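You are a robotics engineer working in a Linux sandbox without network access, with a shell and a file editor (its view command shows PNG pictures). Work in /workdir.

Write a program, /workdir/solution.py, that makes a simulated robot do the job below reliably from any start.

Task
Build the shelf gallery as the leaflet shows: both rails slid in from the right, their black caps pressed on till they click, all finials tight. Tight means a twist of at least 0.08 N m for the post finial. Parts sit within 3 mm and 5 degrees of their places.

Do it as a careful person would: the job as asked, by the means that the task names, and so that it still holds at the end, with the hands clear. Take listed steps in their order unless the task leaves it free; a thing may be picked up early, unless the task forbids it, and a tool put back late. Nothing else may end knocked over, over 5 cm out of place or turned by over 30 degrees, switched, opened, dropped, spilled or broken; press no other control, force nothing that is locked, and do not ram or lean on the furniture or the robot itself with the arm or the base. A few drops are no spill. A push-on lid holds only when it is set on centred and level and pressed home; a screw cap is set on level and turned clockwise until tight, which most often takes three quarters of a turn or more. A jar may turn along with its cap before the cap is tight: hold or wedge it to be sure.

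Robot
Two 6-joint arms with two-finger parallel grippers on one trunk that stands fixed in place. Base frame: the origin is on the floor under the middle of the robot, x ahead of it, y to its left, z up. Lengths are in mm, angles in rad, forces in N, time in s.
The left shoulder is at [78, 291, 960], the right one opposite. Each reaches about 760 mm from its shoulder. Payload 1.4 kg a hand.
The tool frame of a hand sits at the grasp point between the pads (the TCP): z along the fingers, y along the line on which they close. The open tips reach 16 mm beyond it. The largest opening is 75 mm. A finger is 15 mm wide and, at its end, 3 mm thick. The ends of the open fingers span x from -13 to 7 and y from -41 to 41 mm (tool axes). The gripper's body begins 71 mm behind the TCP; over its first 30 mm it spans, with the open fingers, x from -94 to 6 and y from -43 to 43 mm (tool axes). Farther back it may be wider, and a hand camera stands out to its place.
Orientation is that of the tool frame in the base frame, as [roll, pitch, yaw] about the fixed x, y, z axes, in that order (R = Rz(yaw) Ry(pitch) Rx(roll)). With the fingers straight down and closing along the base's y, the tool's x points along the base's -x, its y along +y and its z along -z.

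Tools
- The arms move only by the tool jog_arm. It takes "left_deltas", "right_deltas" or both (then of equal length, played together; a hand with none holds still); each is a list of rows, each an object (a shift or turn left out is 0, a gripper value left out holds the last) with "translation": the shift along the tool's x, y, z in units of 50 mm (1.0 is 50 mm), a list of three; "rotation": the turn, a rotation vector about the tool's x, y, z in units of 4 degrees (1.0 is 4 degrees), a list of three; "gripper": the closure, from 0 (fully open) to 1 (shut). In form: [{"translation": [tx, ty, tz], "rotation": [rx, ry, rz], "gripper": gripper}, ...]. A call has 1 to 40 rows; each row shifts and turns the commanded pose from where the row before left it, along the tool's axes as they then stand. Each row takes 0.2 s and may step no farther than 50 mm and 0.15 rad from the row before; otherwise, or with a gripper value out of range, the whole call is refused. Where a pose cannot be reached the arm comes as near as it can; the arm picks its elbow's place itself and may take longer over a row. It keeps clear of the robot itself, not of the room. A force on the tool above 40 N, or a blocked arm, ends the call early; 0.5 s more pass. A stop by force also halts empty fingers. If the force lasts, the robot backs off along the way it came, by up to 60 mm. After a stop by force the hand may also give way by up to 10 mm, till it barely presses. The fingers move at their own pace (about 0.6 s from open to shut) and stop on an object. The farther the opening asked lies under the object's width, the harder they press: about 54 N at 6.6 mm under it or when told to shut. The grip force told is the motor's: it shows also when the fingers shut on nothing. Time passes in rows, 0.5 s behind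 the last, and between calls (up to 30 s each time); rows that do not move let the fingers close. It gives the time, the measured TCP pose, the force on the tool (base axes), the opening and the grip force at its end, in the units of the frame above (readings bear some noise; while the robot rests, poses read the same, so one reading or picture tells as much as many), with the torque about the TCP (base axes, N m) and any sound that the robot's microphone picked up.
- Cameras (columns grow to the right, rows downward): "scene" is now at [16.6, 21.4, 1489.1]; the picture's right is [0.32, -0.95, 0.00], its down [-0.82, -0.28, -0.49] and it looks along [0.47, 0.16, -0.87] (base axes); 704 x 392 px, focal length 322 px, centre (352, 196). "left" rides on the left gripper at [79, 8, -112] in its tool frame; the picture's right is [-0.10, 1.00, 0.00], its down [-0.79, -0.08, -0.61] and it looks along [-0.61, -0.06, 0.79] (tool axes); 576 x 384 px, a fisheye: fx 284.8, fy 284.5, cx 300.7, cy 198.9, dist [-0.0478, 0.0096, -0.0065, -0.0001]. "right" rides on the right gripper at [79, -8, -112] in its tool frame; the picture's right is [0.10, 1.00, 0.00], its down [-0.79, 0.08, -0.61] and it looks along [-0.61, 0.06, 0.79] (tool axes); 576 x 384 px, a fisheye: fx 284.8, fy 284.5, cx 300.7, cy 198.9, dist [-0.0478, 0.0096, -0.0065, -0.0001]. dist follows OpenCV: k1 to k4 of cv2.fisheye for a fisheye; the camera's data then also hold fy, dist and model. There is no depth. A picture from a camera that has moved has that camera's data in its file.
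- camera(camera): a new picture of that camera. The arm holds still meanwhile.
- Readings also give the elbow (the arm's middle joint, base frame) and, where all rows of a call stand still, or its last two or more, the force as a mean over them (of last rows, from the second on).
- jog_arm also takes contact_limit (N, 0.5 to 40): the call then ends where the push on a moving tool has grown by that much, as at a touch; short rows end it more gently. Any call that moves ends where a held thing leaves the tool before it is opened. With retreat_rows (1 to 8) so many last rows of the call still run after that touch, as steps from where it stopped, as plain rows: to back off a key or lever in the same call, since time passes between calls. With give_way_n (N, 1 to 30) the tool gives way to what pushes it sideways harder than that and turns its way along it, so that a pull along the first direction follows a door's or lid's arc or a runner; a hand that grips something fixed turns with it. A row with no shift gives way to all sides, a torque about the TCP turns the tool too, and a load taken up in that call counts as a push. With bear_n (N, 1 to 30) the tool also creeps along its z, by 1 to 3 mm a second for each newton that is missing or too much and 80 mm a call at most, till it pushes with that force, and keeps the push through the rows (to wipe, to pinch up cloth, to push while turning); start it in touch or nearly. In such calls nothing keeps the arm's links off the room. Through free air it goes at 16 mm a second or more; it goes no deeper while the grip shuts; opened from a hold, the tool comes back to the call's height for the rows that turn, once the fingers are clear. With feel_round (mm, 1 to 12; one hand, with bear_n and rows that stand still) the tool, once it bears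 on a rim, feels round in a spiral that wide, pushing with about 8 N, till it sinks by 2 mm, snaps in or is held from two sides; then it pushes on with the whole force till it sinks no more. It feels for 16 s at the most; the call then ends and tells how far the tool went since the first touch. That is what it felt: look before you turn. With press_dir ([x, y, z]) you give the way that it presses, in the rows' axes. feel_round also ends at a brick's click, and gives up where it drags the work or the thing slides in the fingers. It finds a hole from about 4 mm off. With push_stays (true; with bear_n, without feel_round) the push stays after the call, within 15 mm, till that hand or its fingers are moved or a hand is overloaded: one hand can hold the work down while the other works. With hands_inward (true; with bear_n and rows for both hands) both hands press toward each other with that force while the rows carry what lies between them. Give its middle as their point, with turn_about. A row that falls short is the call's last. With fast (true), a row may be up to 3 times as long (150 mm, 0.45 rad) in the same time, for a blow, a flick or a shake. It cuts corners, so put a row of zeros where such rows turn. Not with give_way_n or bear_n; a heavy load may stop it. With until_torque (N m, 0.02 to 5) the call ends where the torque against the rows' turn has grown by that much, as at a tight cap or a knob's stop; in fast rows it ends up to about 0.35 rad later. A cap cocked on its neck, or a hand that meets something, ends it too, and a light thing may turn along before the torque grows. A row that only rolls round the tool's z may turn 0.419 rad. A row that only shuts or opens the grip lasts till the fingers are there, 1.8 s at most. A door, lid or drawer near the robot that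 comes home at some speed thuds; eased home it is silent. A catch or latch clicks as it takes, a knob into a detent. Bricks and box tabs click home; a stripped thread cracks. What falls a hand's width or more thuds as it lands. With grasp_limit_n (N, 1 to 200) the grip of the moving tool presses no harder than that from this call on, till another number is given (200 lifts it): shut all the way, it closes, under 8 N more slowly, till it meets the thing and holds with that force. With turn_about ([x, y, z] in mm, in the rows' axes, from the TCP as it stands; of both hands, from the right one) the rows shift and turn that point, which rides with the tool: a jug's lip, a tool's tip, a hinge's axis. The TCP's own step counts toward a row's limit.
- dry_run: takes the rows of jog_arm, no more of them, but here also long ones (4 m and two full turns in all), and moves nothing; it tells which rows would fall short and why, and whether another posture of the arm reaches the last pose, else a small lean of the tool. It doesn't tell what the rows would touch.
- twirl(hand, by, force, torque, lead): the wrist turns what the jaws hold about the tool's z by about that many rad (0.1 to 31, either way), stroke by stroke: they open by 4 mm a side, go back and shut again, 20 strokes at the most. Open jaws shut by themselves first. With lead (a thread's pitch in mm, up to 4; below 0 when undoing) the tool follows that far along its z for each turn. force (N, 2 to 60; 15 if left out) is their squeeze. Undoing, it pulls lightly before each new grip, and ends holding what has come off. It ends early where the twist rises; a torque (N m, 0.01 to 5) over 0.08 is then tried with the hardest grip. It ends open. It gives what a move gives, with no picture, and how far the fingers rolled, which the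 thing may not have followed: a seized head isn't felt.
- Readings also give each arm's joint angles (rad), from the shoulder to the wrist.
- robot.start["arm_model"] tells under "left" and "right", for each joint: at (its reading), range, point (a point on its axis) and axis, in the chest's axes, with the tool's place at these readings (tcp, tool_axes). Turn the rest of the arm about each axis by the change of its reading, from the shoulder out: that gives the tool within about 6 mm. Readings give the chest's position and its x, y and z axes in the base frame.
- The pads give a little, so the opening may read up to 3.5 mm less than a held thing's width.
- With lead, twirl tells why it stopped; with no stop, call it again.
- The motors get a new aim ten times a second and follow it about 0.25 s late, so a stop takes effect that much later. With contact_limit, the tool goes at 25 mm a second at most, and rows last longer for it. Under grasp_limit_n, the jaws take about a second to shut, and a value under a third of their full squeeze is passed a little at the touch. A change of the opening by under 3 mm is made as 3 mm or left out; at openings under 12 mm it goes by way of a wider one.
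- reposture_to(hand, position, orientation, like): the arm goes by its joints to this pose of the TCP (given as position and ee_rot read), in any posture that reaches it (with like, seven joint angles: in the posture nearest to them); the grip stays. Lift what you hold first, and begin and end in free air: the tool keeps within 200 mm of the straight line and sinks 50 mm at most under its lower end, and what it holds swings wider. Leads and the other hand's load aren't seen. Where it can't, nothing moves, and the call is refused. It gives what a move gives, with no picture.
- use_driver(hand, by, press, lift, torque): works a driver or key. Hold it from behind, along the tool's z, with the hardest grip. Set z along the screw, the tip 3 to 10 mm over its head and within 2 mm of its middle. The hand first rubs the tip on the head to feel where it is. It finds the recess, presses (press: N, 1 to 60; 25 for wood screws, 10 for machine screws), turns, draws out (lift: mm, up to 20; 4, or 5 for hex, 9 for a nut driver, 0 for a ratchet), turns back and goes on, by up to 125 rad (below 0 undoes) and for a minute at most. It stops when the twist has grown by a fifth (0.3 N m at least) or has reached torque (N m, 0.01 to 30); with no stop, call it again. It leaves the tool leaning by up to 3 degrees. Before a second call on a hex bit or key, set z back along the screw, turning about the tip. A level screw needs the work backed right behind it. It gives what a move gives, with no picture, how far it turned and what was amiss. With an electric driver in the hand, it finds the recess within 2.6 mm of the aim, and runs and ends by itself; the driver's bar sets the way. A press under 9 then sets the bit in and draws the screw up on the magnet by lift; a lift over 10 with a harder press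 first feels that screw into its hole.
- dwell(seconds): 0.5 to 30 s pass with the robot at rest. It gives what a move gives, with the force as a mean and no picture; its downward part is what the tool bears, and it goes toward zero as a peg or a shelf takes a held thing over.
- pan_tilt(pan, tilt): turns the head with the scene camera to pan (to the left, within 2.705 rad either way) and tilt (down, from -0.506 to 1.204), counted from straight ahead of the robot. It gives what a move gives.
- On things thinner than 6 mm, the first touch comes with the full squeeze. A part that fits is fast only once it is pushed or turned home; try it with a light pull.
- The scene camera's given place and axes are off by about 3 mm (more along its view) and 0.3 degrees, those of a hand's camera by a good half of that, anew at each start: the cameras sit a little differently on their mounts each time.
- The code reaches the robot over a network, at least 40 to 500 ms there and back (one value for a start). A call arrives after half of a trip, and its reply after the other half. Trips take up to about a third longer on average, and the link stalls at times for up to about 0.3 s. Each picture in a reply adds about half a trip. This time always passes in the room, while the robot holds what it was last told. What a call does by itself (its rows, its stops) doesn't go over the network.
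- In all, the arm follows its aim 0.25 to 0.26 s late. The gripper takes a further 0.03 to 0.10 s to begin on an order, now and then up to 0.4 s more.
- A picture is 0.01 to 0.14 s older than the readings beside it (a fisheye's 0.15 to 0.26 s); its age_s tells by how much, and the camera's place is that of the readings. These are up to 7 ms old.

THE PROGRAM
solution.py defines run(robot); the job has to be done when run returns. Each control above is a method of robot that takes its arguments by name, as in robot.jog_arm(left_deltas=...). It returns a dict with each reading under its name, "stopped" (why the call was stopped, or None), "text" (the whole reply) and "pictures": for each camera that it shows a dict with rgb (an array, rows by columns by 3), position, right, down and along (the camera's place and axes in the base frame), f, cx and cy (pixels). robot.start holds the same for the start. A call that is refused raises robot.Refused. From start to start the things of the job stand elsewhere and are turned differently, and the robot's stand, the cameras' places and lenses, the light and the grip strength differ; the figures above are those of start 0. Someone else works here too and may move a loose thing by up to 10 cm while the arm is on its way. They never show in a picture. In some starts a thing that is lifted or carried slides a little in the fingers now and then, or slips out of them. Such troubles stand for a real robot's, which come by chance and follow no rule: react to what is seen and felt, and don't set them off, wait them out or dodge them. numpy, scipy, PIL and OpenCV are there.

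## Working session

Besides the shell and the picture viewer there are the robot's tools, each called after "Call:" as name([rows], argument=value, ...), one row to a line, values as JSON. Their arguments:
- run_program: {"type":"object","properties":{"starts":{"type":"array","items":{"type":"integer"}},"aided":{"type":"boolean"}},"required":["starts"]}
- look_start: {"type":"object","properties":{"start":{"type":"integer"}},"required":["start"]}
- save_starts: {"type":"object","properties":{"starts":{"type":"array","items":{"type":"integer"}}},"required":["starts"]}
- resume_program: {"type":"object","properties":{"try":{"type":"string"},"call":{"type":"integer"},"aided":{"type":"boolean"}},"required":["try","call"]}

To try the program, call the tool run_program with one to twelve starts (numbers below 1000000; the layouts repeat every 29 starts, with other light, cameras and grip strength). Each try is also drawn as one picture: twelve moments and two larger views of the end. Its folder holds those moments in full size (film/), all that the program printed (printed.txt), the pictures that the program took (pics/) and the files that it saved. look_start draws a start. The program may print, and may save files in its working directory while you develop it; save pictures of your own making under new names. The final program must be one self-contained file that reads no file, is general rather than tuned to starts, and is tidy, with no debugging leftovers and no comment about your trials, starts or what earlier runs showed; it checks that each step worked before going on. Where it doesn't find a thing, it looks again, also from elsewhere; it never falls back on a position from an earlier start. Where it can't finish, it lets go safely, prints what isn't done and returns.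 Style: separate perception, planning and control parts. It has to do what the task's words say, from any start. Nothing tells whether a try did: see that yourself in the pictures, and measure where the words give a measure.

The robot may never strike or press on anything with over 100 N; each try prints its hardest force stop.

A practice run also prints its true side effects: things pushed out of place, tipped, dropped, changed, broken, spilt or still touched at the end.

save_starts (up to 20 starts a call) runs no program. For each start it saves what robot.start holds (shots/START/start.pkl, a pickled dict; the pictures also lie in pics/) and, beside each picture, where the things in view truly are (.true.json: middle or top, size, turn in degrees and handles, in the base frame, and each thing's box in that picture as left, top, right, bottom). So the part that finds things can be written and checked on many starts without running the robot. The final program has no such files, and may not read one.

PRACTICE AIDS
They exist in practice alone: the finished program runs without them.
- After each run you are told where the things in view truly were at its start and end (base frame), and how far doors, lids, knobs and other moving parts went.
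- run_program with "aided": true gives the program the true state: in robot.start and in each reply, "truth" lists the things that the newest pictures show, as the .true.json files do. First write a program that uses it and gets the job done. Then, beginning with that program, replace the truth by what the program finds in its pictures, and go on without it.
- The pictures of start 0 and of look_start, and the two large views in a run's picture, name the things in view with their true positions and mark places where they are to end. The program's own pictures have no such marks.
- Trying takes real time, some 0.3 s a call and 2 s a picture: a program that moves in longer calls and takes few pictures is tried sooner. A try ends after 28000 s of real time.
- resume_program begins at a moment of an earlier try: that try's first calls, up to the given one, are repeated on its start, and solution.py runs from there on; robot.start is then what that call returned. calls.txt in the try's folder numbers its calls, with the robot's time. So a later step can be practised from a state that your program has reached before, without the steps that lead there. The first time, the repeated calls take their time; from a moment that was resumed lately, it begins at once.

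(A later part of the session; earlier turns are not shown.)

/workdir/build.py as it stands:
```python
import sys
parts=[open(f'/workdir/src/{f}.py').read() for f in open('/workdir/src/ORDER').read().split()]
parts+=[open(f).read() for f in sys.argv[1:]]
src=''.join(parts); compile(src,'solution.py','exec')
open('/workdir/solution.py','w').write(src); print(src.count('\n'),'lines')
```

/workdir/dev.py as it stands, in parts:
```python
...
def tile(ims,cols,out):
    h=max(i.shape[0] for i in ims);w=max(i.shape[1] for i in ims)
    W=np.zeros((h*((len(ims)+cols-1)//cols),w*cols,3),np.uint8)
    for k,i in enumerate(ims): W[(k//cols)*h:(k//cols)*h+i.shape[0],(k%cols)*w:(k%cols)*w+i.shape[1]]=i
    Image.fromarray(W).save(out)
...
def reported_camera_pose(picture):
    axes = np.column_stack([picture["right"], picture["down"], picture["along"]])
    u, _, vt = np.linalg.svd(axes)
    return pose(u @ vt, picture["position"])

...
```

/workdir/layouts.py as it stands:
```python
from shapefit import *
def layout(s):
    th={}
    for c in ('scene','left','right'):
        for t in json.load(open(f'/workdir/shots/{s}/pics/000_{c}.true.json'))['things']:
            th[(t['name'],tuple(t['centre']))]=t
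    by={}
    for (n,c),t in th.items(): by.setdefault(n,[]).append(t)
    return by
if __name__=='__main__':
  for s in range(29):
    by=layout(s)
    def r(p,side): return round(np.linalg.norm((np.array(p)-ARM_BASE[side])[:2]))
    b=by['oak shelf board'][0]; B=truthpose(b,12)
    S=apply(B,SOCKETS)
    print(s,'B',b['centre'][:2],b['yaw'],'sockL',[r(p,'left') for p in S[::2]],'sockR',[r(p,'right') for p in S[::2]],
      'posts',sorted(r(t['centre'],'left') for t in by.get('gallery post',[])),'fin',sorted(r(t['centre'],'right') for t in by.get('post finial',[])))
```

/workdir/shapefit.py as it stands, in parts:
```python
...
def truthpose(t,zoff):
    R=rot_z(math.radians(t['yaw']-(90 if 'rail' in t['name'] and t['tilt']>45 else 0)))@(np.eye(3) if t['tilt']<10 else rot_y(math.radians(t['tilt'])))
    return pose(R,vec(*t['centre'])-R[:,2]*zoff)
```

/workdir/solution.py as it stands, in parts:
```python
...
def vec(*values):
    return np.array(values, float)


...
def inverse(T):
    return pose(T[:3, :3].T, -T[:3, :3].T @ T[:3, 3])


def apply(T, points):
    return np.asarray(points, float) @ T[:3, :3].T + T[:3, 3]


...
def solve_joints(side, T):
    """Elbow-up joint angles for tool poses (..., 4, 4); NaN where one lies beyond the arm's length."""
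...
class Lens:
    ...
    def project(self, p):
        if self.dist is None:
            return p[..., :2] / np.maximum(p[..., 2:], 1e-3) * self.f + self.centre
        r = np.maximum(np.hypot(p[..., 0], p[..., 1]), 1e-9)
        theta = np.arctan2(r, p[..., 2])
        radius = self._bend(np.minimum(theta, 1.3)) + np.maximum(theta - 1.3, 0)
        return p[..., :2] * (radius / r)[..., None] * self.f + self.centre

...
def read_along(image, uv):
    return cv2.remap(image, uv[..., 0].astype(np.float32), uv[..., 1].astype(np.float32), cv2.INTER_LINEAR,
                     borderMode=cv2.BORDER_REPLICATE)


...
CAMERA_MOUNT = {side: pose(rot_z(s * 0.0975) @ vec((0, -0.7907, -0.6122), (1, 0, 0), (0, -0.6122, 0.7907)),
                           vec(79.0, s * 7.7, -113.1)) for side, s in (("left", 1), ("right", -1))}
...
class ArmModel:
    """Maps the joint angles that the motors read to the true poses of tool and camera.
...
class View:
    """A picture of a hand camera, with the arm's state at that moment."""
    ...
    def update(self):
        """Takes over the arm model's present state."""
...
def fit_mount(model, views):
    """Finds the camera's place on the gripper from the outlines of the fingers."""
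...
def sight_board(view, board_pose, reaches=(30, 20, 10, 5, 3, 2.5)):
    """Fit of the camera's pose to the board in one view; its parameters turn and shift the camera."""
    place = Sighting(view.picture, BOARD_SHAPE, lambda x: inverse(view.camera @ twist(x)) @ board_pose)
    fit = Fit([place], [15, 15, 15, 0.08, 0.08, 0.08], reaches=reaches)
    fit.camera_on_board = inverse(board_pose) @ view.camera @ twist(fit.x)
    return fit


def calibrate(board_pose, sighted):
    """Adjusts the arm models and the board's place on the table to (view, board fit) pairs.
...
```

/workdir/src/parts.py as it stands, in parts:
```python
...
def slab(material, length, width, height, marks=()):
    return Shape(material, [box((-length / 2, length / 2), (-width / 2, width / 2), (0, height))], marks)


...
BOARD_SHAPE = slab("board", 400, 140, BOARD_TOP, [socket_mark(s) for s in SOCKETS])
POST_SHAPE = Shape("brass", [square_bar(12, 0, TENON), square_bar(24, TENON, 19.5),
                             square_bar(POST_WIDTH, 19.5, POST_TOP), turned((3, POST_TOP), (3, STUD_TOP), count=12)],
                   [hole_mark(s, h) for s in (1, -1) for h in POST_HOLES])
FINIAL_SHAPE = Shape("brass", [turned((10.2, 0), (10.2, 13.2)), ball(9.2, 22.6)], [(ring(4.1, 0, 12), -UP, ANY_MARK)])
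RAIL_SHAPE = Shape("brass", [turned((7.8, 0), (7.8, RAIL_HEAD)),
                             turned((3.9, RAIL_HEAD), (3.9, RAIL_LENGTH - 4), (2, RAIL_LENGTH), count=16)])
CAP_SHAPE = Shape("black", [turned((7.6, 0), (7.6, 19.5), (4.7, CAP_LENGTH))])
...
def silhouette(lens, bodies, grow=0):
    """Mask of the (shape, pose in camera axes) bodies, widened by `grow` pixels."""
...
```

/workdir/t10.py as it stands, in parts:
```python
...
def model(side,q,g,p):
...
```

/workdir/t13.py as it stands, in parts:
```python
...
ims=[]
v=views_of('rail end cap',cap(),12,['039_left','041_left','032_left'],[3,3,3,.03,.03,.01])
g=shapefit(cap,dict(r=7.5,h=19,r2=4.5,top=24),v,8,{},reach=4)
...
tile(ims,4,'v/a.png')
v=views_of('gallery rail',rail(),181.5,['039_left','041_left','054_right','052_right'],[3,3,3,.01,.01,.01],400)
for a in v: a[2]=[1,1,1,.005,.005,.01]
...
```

```bash
cd /workdir
cat > sv.py <<'EOF'
from layouts import *
STARTS=[0,3,7,13,16,17,20,22,23,25,26,28]
def rawviews(s,run='009'):
    L=pickle.load(open(f'/workdir/runs/{run}_start{s}/survey.pkl','rb'))
    M={k:ArmModel(k) for k in ('left','right')}; V=[]; tint={}
    for e in L:
        sd=e['side']; q=solve_joints(sd,reported_camera_pose(e['raw'])@inverse(CAMERA_MOUNT[sd]))
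        V.append(View(e['raw'],M[sd],q,e['gap'],tint.get(sd)))
        if V[-1].picture.table_share>0.15: tint[sd]=V[-1].picture.tint
    return M,V,L
def load(s):
    M,V,L=rawviews(s); by=layout(s); B=truthpose(by['oak shelf board'][0],12)
    for k in M: fit_mount(M[k],[v for v in V if v.model.side==k][:4]); M[k].calibrated=True
    for v in V: v.update()
    S=[(v,sight_board(v,B)) for v in V]
    G=[(v,f) for v,f in S if f.share>0.6 and f.extent[0]>60]
    B2,mis=calibrate(B,G)
    for v in V: v.update()
    return M,V,B2,B2@inverse(B),by,(S,mis)
if __name__=='__main__':
    ims=[]
    for s in STARTS:
        M,V,B,E,by,(S,mis)=load(s)
        print(s,' '.join(f'{f.share:.2f}/{f.extent[0]:.0f}' for v,f in S),'mis',mis.max().round(1),np.median(mis).round(1))
        X,Y=np.meshgrid(np.arange(1000,100,-3.),np.arange(900,-750,-3.),indexing='ij'); P=np.stack([X,Y,X*0+730],-1)
        acc=np.zeros(X.shape+(3,)); W=np.zeros(X.shape)
        for v in V:
            c=apply(v.from_base,P); uv=v.lens.project(c); ok=(read_along(v.picture.blocked,uv)<.01)&(uv>0).all(-1)&(uv<vec(575,383)).all(-1)&(c[...,2]>0)
            w=ok*(200/np.linalg.norm(c,axis=-1))**8; acc+=w[...,None]*read_along(v.picture.rgb,uv); W+=w
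        ims.append(np.clip(acc/np.maximum(W,1e-12)[...,None]*1.2,0,255).astype('u1'))
    tile(ims,3,'v/a.png')
EOF
time python sv.py
```

```text
0 0.96/181 0.95/83 0.96/272 0.93/187 0.97/56 0.94/101 0.79/50 0.95/72 0.95/78 0.90/167 0.90/74 0.90/195 0.84/170 0.93/35 0.95/125 0.71/93 0.86/124 mis 0.7 0.6
3 0.97/182 0.95/123 0.96/185 0.93/131 0.00/0 0.96/67 0.99/21 0.97/80 0.95/98 0.95/178 0.98/105 0.91/241 0.89/194 0.96/60 0.94/119 0.81/98 0.89/115 mis 0.7 0.5
7 0.95/199 0.95/152 0.96/180 0.92/132 0.00/0 1.00/34 0.99/14 0.98/64 0.96/114 0.93/208 0.93/134 0.94/215 0.91/159 0.90/31 0.86/111 0.81/108 0.92/126 mis 0.9 0.5
13 0.94/193 0.92/131 0.98/223 0.97/153 0.99/58 0.94/129 0.79/66 0.92/103 0.89/61 0.86/128 0.28/89 0.91/219 0.89/141 0.98/43 0.88/98 0.73/89 0.83/96 mis 1.0 0.6
16 0.96/193 0.96/121 0.93/222 0.87/155 0.01/5 0.95/22 0.00/0 0.78/36 0.93/106 0.94/231 0.93/101 0.94/206 0.92/139 1.00/18 0.89/152 0.80/123 0.91/146 mis 0.9 0.7
17 0.96/229 0.94/154 0.96/181 0.94/155 0.99/63 0.97/168 0.96/94 0.98/131 0.98/85 0.89/127 0.89/73 0.89/164 0.78/119 0.00/0 0.95/39 0.70/76 0.86/84 mis 0.9 0.5
20 0.95/197 0.97/144 0.97/230 0.96/155 0.99/45 0.86/110 0.98/59 0.87/91 0.77/65 0.94/157 0.92/85 0.93/210 0.84/154 0.88/39 0.95/92 0.75/100 0.91/112 mis 1.1 0.4
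22 0.93/145 0.90/80 0.93/217 0.92/142 0.95/56 0.97/55 0.96/22 0.97/48 0.96/65 0.92/158 0.83/57 0.94/262 0.89/212 0.83/101 0.94/153 0.87/115 0.91/107 mis 0.9 0.6
23 0.90/111 0.96/43 0.95/236 0.94/210 0.88/135 0.97/101 0.79/69 0.79/73 0.90/22 0.93/128 0.92/35 0.93/195 0.92/169 0.96/100 0.96/151 0.80/76 0.84/86 mis 1.1 0.4
25 0.88/216 0.88/127 0.93/165 0.94/151 0.88/101 0.95/217 0.89/125 0.93/128 0.95/65 0.80/118 0.78/76 0.86/138 0.79/105 0.96/25 0.92/50 0.71/89 0.79/83 mis 1.0 0.6
26 0.92/234 0.88/172 0.96/208 0.95/149 1.00/31 0.93/119 0.95/63 0.92/100 0.85/98 0.84/141 0.79/96 0.91/170 0.82/127 0.99/22 0.87/71 0.73/84 0.84/105 mis 0.9 0.5
28 0.95/211 0.94/140 0.90/231 0.92/136 1.00/9 0.81/81 0.95/33 0.93/71 0.95/107 0.97/161 0.97/71 0.90/197 0.96/158 0.97/49 0.96/107 0.85/100 0.90/122 mis 0.9 0.5
real	0m17.273s
user	0m16.817s
sys	0m0.583s
```

View /workdir/v/a.png

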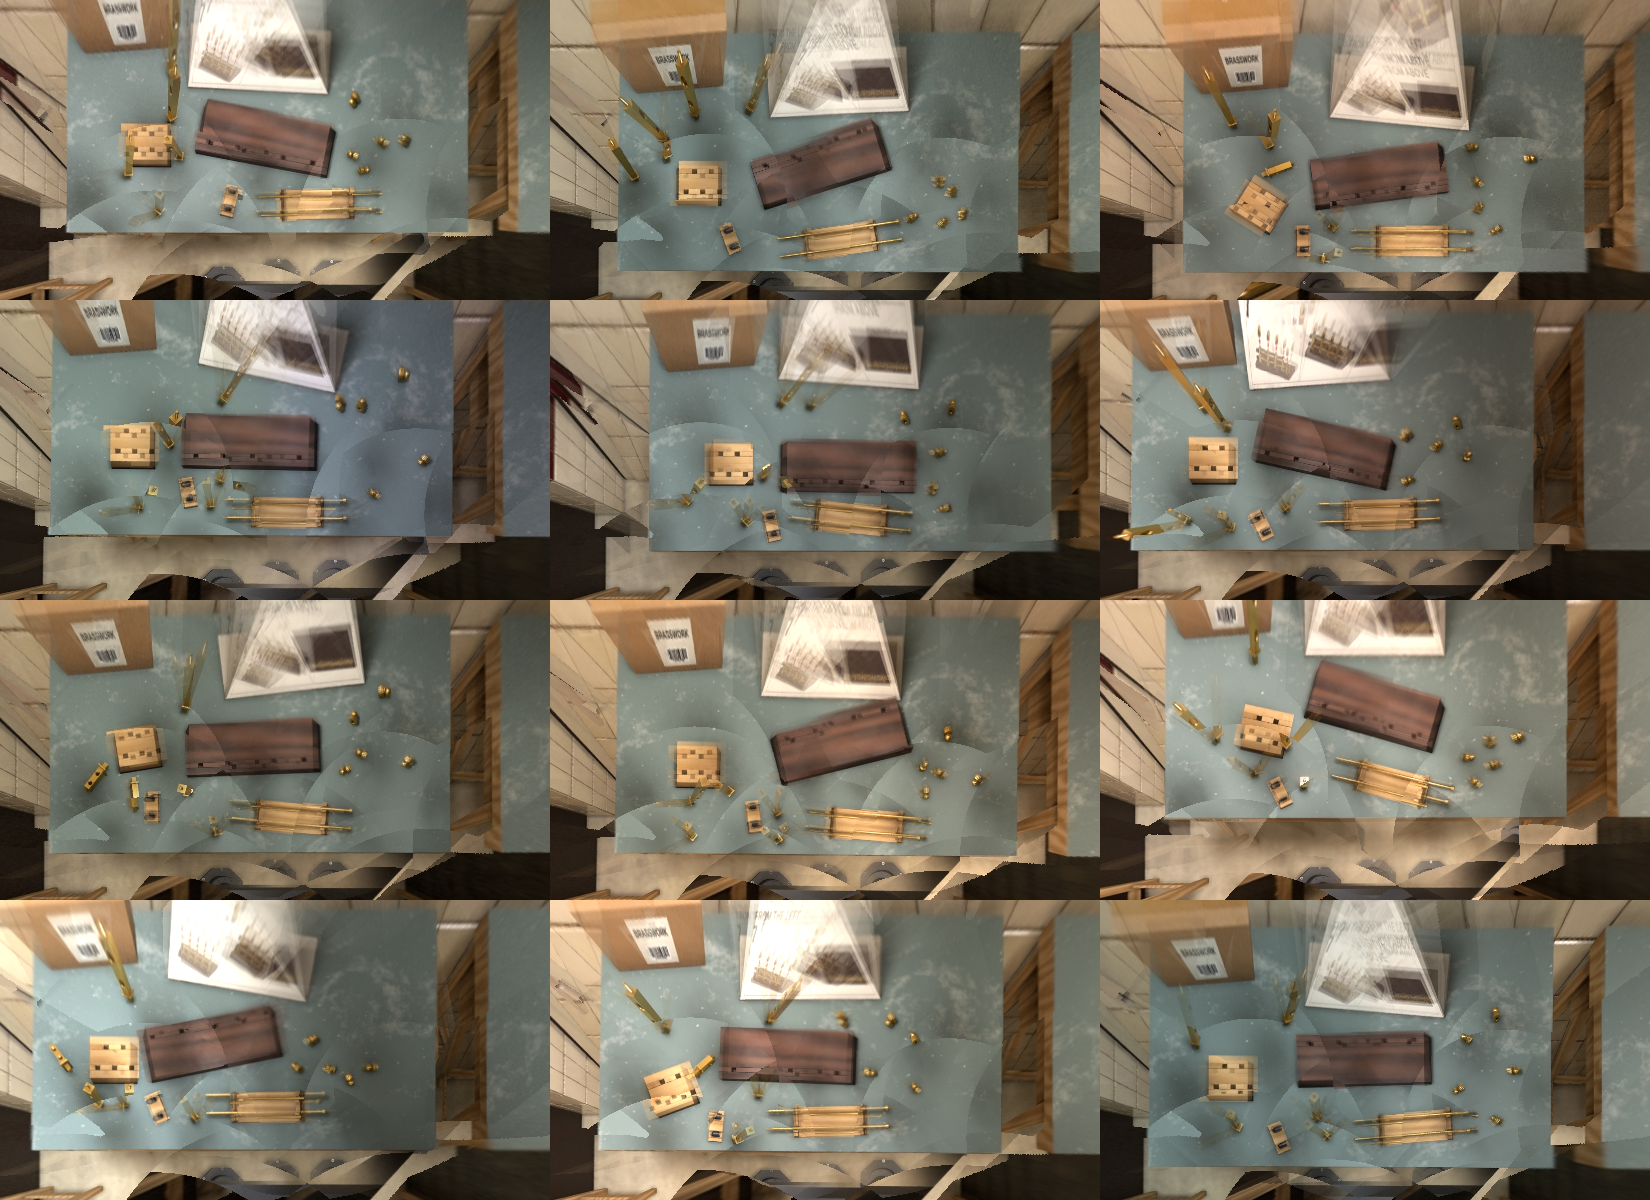

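```bash
cd /workdir && cat > t16.py <<'EOF'
from sv import *
SH={'gallery post':(POST_SHAPE,48),'post finial':(FINIAL_SHAPE,16),'gallery rail':(RAIL_SHAPE,181.5),'rail end cap':(CAP_SHAPE,12),'oak shelf board':(BOARD_SHAPE,12),'post holder':(slab('wood',130,110,24),12),'rail rest':(slab('wood',200,80,6),10),'end cap rest':(slab('wood',40,90,8),5)}
out={}
for s in STARTS:
    M,V,B,E,by,_=load(s)
    for v in V:
        masks={}
        for n,(sh,z) in SH.items():
            m=np.zeros((384,576),'u1'); near=m.copy()
            for t in by.get(n,[]):
                T=v.from_base@E@truthpose(t,z); mm=silhouette(v.lens,[(sh,T)]); m|=mm
                if np.linalg.norm(apply(T,sh.middle))<450: near|=mm
            masks[n]=(m,near)
        for n in SH:
            oth=np.zeros((384,576),'u1')
            for k in SH:
                if k!=n and not (SH[n][0].material in('brass','black') and SH[k][0].material in('wood','board')): oth|=masks[k][0]
            m=(cv2.erode(masks[n][1],np.ones((5,5)))>0)&(cv2.dilate(oth,np.ones((7,7)))==0)&(v.picture.blocked==0)
            P=v.picture; out.setdefault(n,[]).append(np.c_[P.red[m],P.yellow[m],P.light[m],np.full(m.sum(),s)])
out={n:np.vstack(a) for n,a in out.items()}; pickle.dump(out,open('v/col.pkl','wb'))
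ims=[]
for n,a in out.items():
    H=np.histogram2d(a[:,1],a[:,0],bins=(140,100),range=((-.2,1.2),(-.2,.8)))[0][::-1]; H=(H/H.max())**.4*255
    im=cv2.resize(H.astype('u1'),None,fx=3,fy=3,interpolation=cv2.INTER_NEAREST); im=np.dstack([im]*3)
    for k in range(0,420,60): im[k,:,2]=160
    for k in range(0,300,60): im[:,k,2]=160
    cv2.putText(im,n,(5,15),0,.5,(255,255,0)); ims.append(im); print(n,len(a),np.percentile(np.exp(a[:,2])-6,[5,50,95]))
tile(ims,4,'v/a.png')
EOF
python t16.py
```

```text
gallery post 199658 [ 38.395  71.494 135.462]
post finial 67195 [ 34.192  76.018 174.668]
gallery rail 113136 [ 49.026 100.426 189.942]
rail end cap 14231 [ 16.491  45.442 105.835]
oak shelf board 1800124 [25.696 69.926 99.222]
post holder 34182 [ 35.626 132.997 170.922]
rail rest 213163 [ 73.271 133.109 176.167]
end cap rest 14106 [ 65.381 140.261 185.71 ]
```

View /workdir/v/a.png

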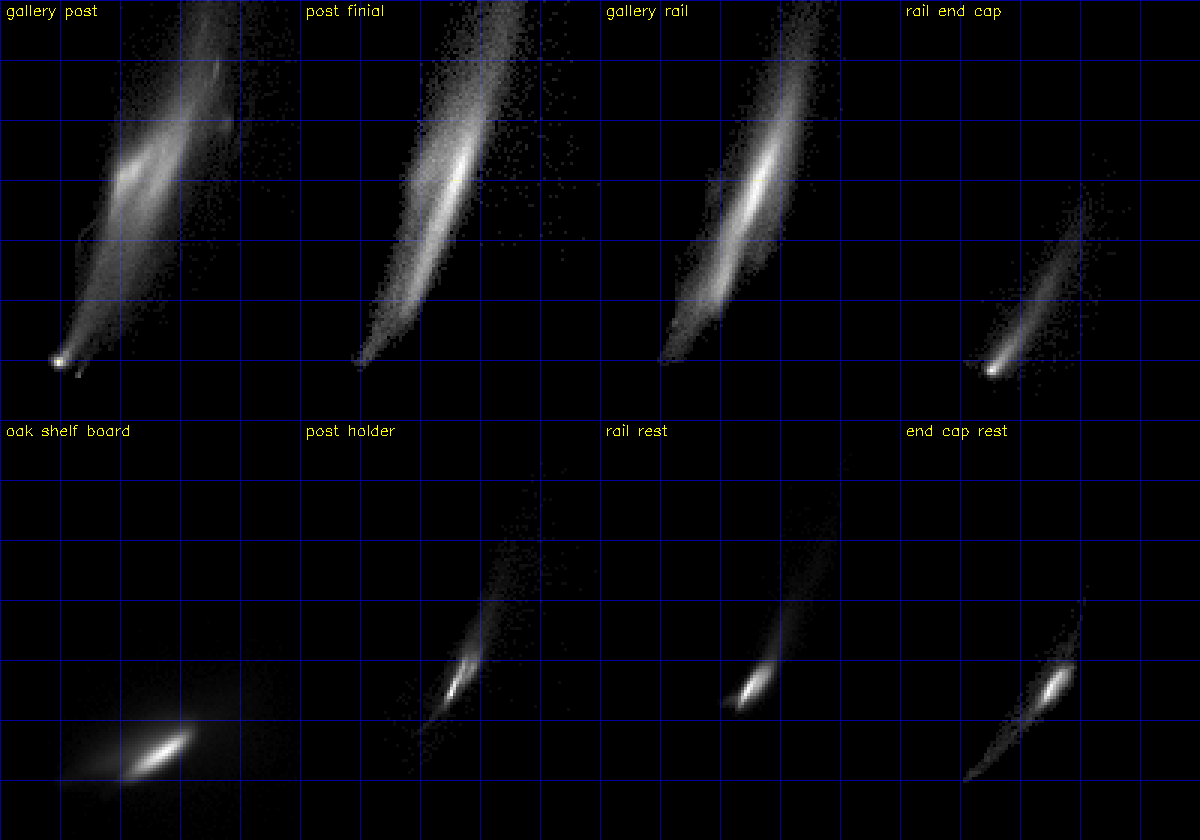

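```bash
cd /workdir && cat > t17.py <<'EOF'
from sv import *
def crop(v,p,half=70,size=320,gain=1.3):
    c=apply(v.from_base,p); uv=v.lens.project(c); s=size/(2*half*285/np.linalg.norm(c))
    A=np.array([[-s,0,size/2+s*uv[0]],[0,-s,size/2+s*uv[1]]])
    return cv2.warpAffine(np.clip(v.picture.rgb*gain,0,255).astype('u1'),A,(size,size),flags=cv2.INTER_CUBIC)
def best(V,p,n):
    W=[]
    for v in V:
        c=apply(v.from_base,p); uv=v.lens.project(c)
        if c[2]>0 and (uv>20).all() and (uv<vec(555,364)).all() and v.picture.blocked[int(uv[1]),int(uv[0])]==0: W.append((np.linalg.norm(c),v))
    return [v for _,v in sorted(W,key=lambda a:a[0])[:n]]
if __name__=='__main__':
  ims=[]
  for s,name,k in ((23,'gallery post',lambda t:t['tilt']>3),(26,'gallery post',lambda t:t['tilt']>3),(20,'rail rest',None),(20,'end cap rest',None)):
    M,V,B,E,by,_=load(s)
    t=[t for t in by[name] if k is None or k(t)][0]; print(t)
    p=apply(E,t['centre']); W=best(V,p,4); ims+=[crop(v,p,130 if name=='rail rest' else 70,400) for v in W]+[np.zeros((400,400,3),'u1')]*(4-len(W))
  tile(ims,4,'v/a.png')
EOF
python t17.py
```

```text
{'name': 'gallery post', 'centre': [556.0, 334.0, 784.0], 'size': [24.0, 24.0, 96.0], 'yaw': -133.0, 'tilt': 4, 'foot_top_z': [735.0, 833.0], 'box': [496, 220, 522, 258]}
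{'name': 'gallery post', 'centre': [494.0, 439.0, 740.0], 'size': [24.0, 24.0, 96.0], 'yaw': -136.0, 'tilt': 93, 'foot_top_z': [725.0, 755.0], 'box': [585, 202, 600, 221]}
{'name': 'rail rest', 'centre': [354.0, 24.0, 740.0], 'size': [220.0, 90.0, 21.0], 'yaw': -95.0, 'tilt': 0, 'foot_top_z': [730.0, 751.0], 'box': [522, 78, 602, 163]}Traceback (most recent call last):
  File "/workdir/t17.py", line 16, in <module>
    t=[t for t in by[name] if k is None or k(t)][0]; print(t)
                  ~~^^^^^^
KeyError: 'end cap rest'
```

View /workdir/v/a.png

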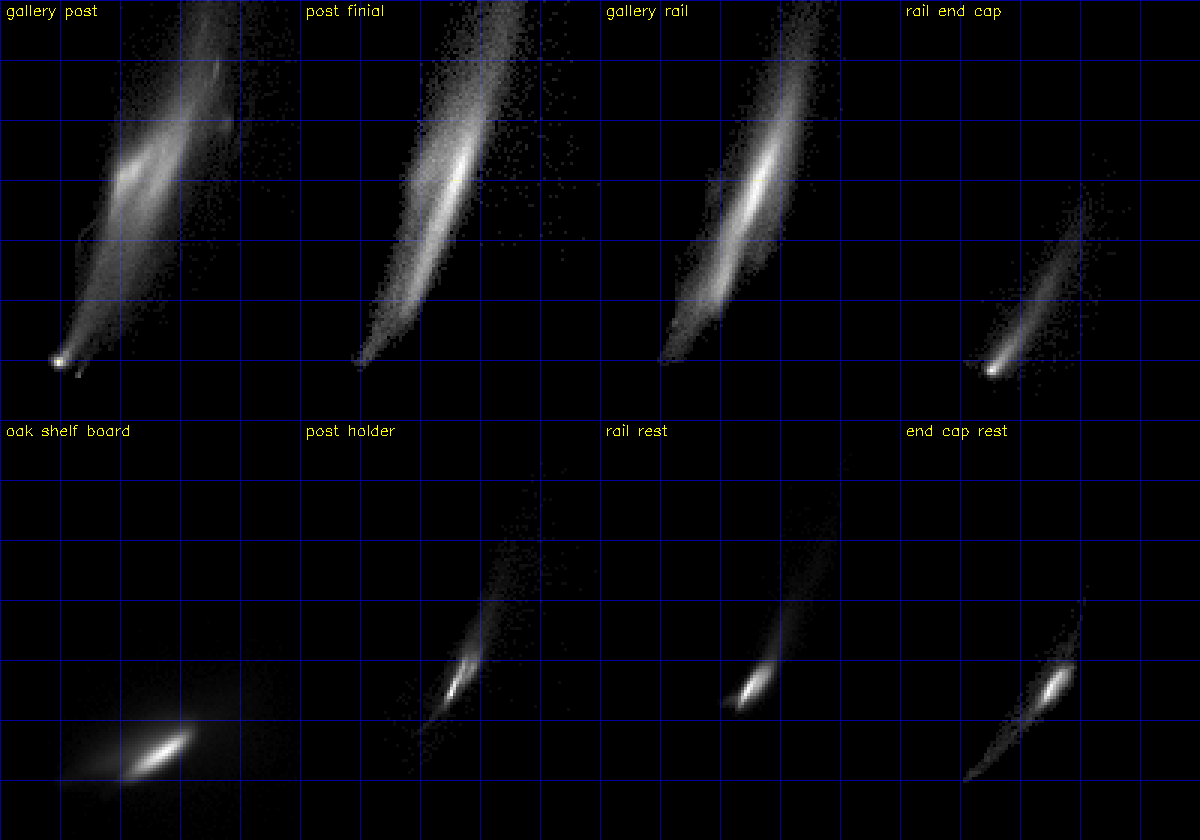

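```bash
cd /workdir && sed -i "s/(20,'end cap rest',None)/(17,'end cap rest',None)/" t17.py && python t17.py >/dev/null
```

```text
(no output)
```

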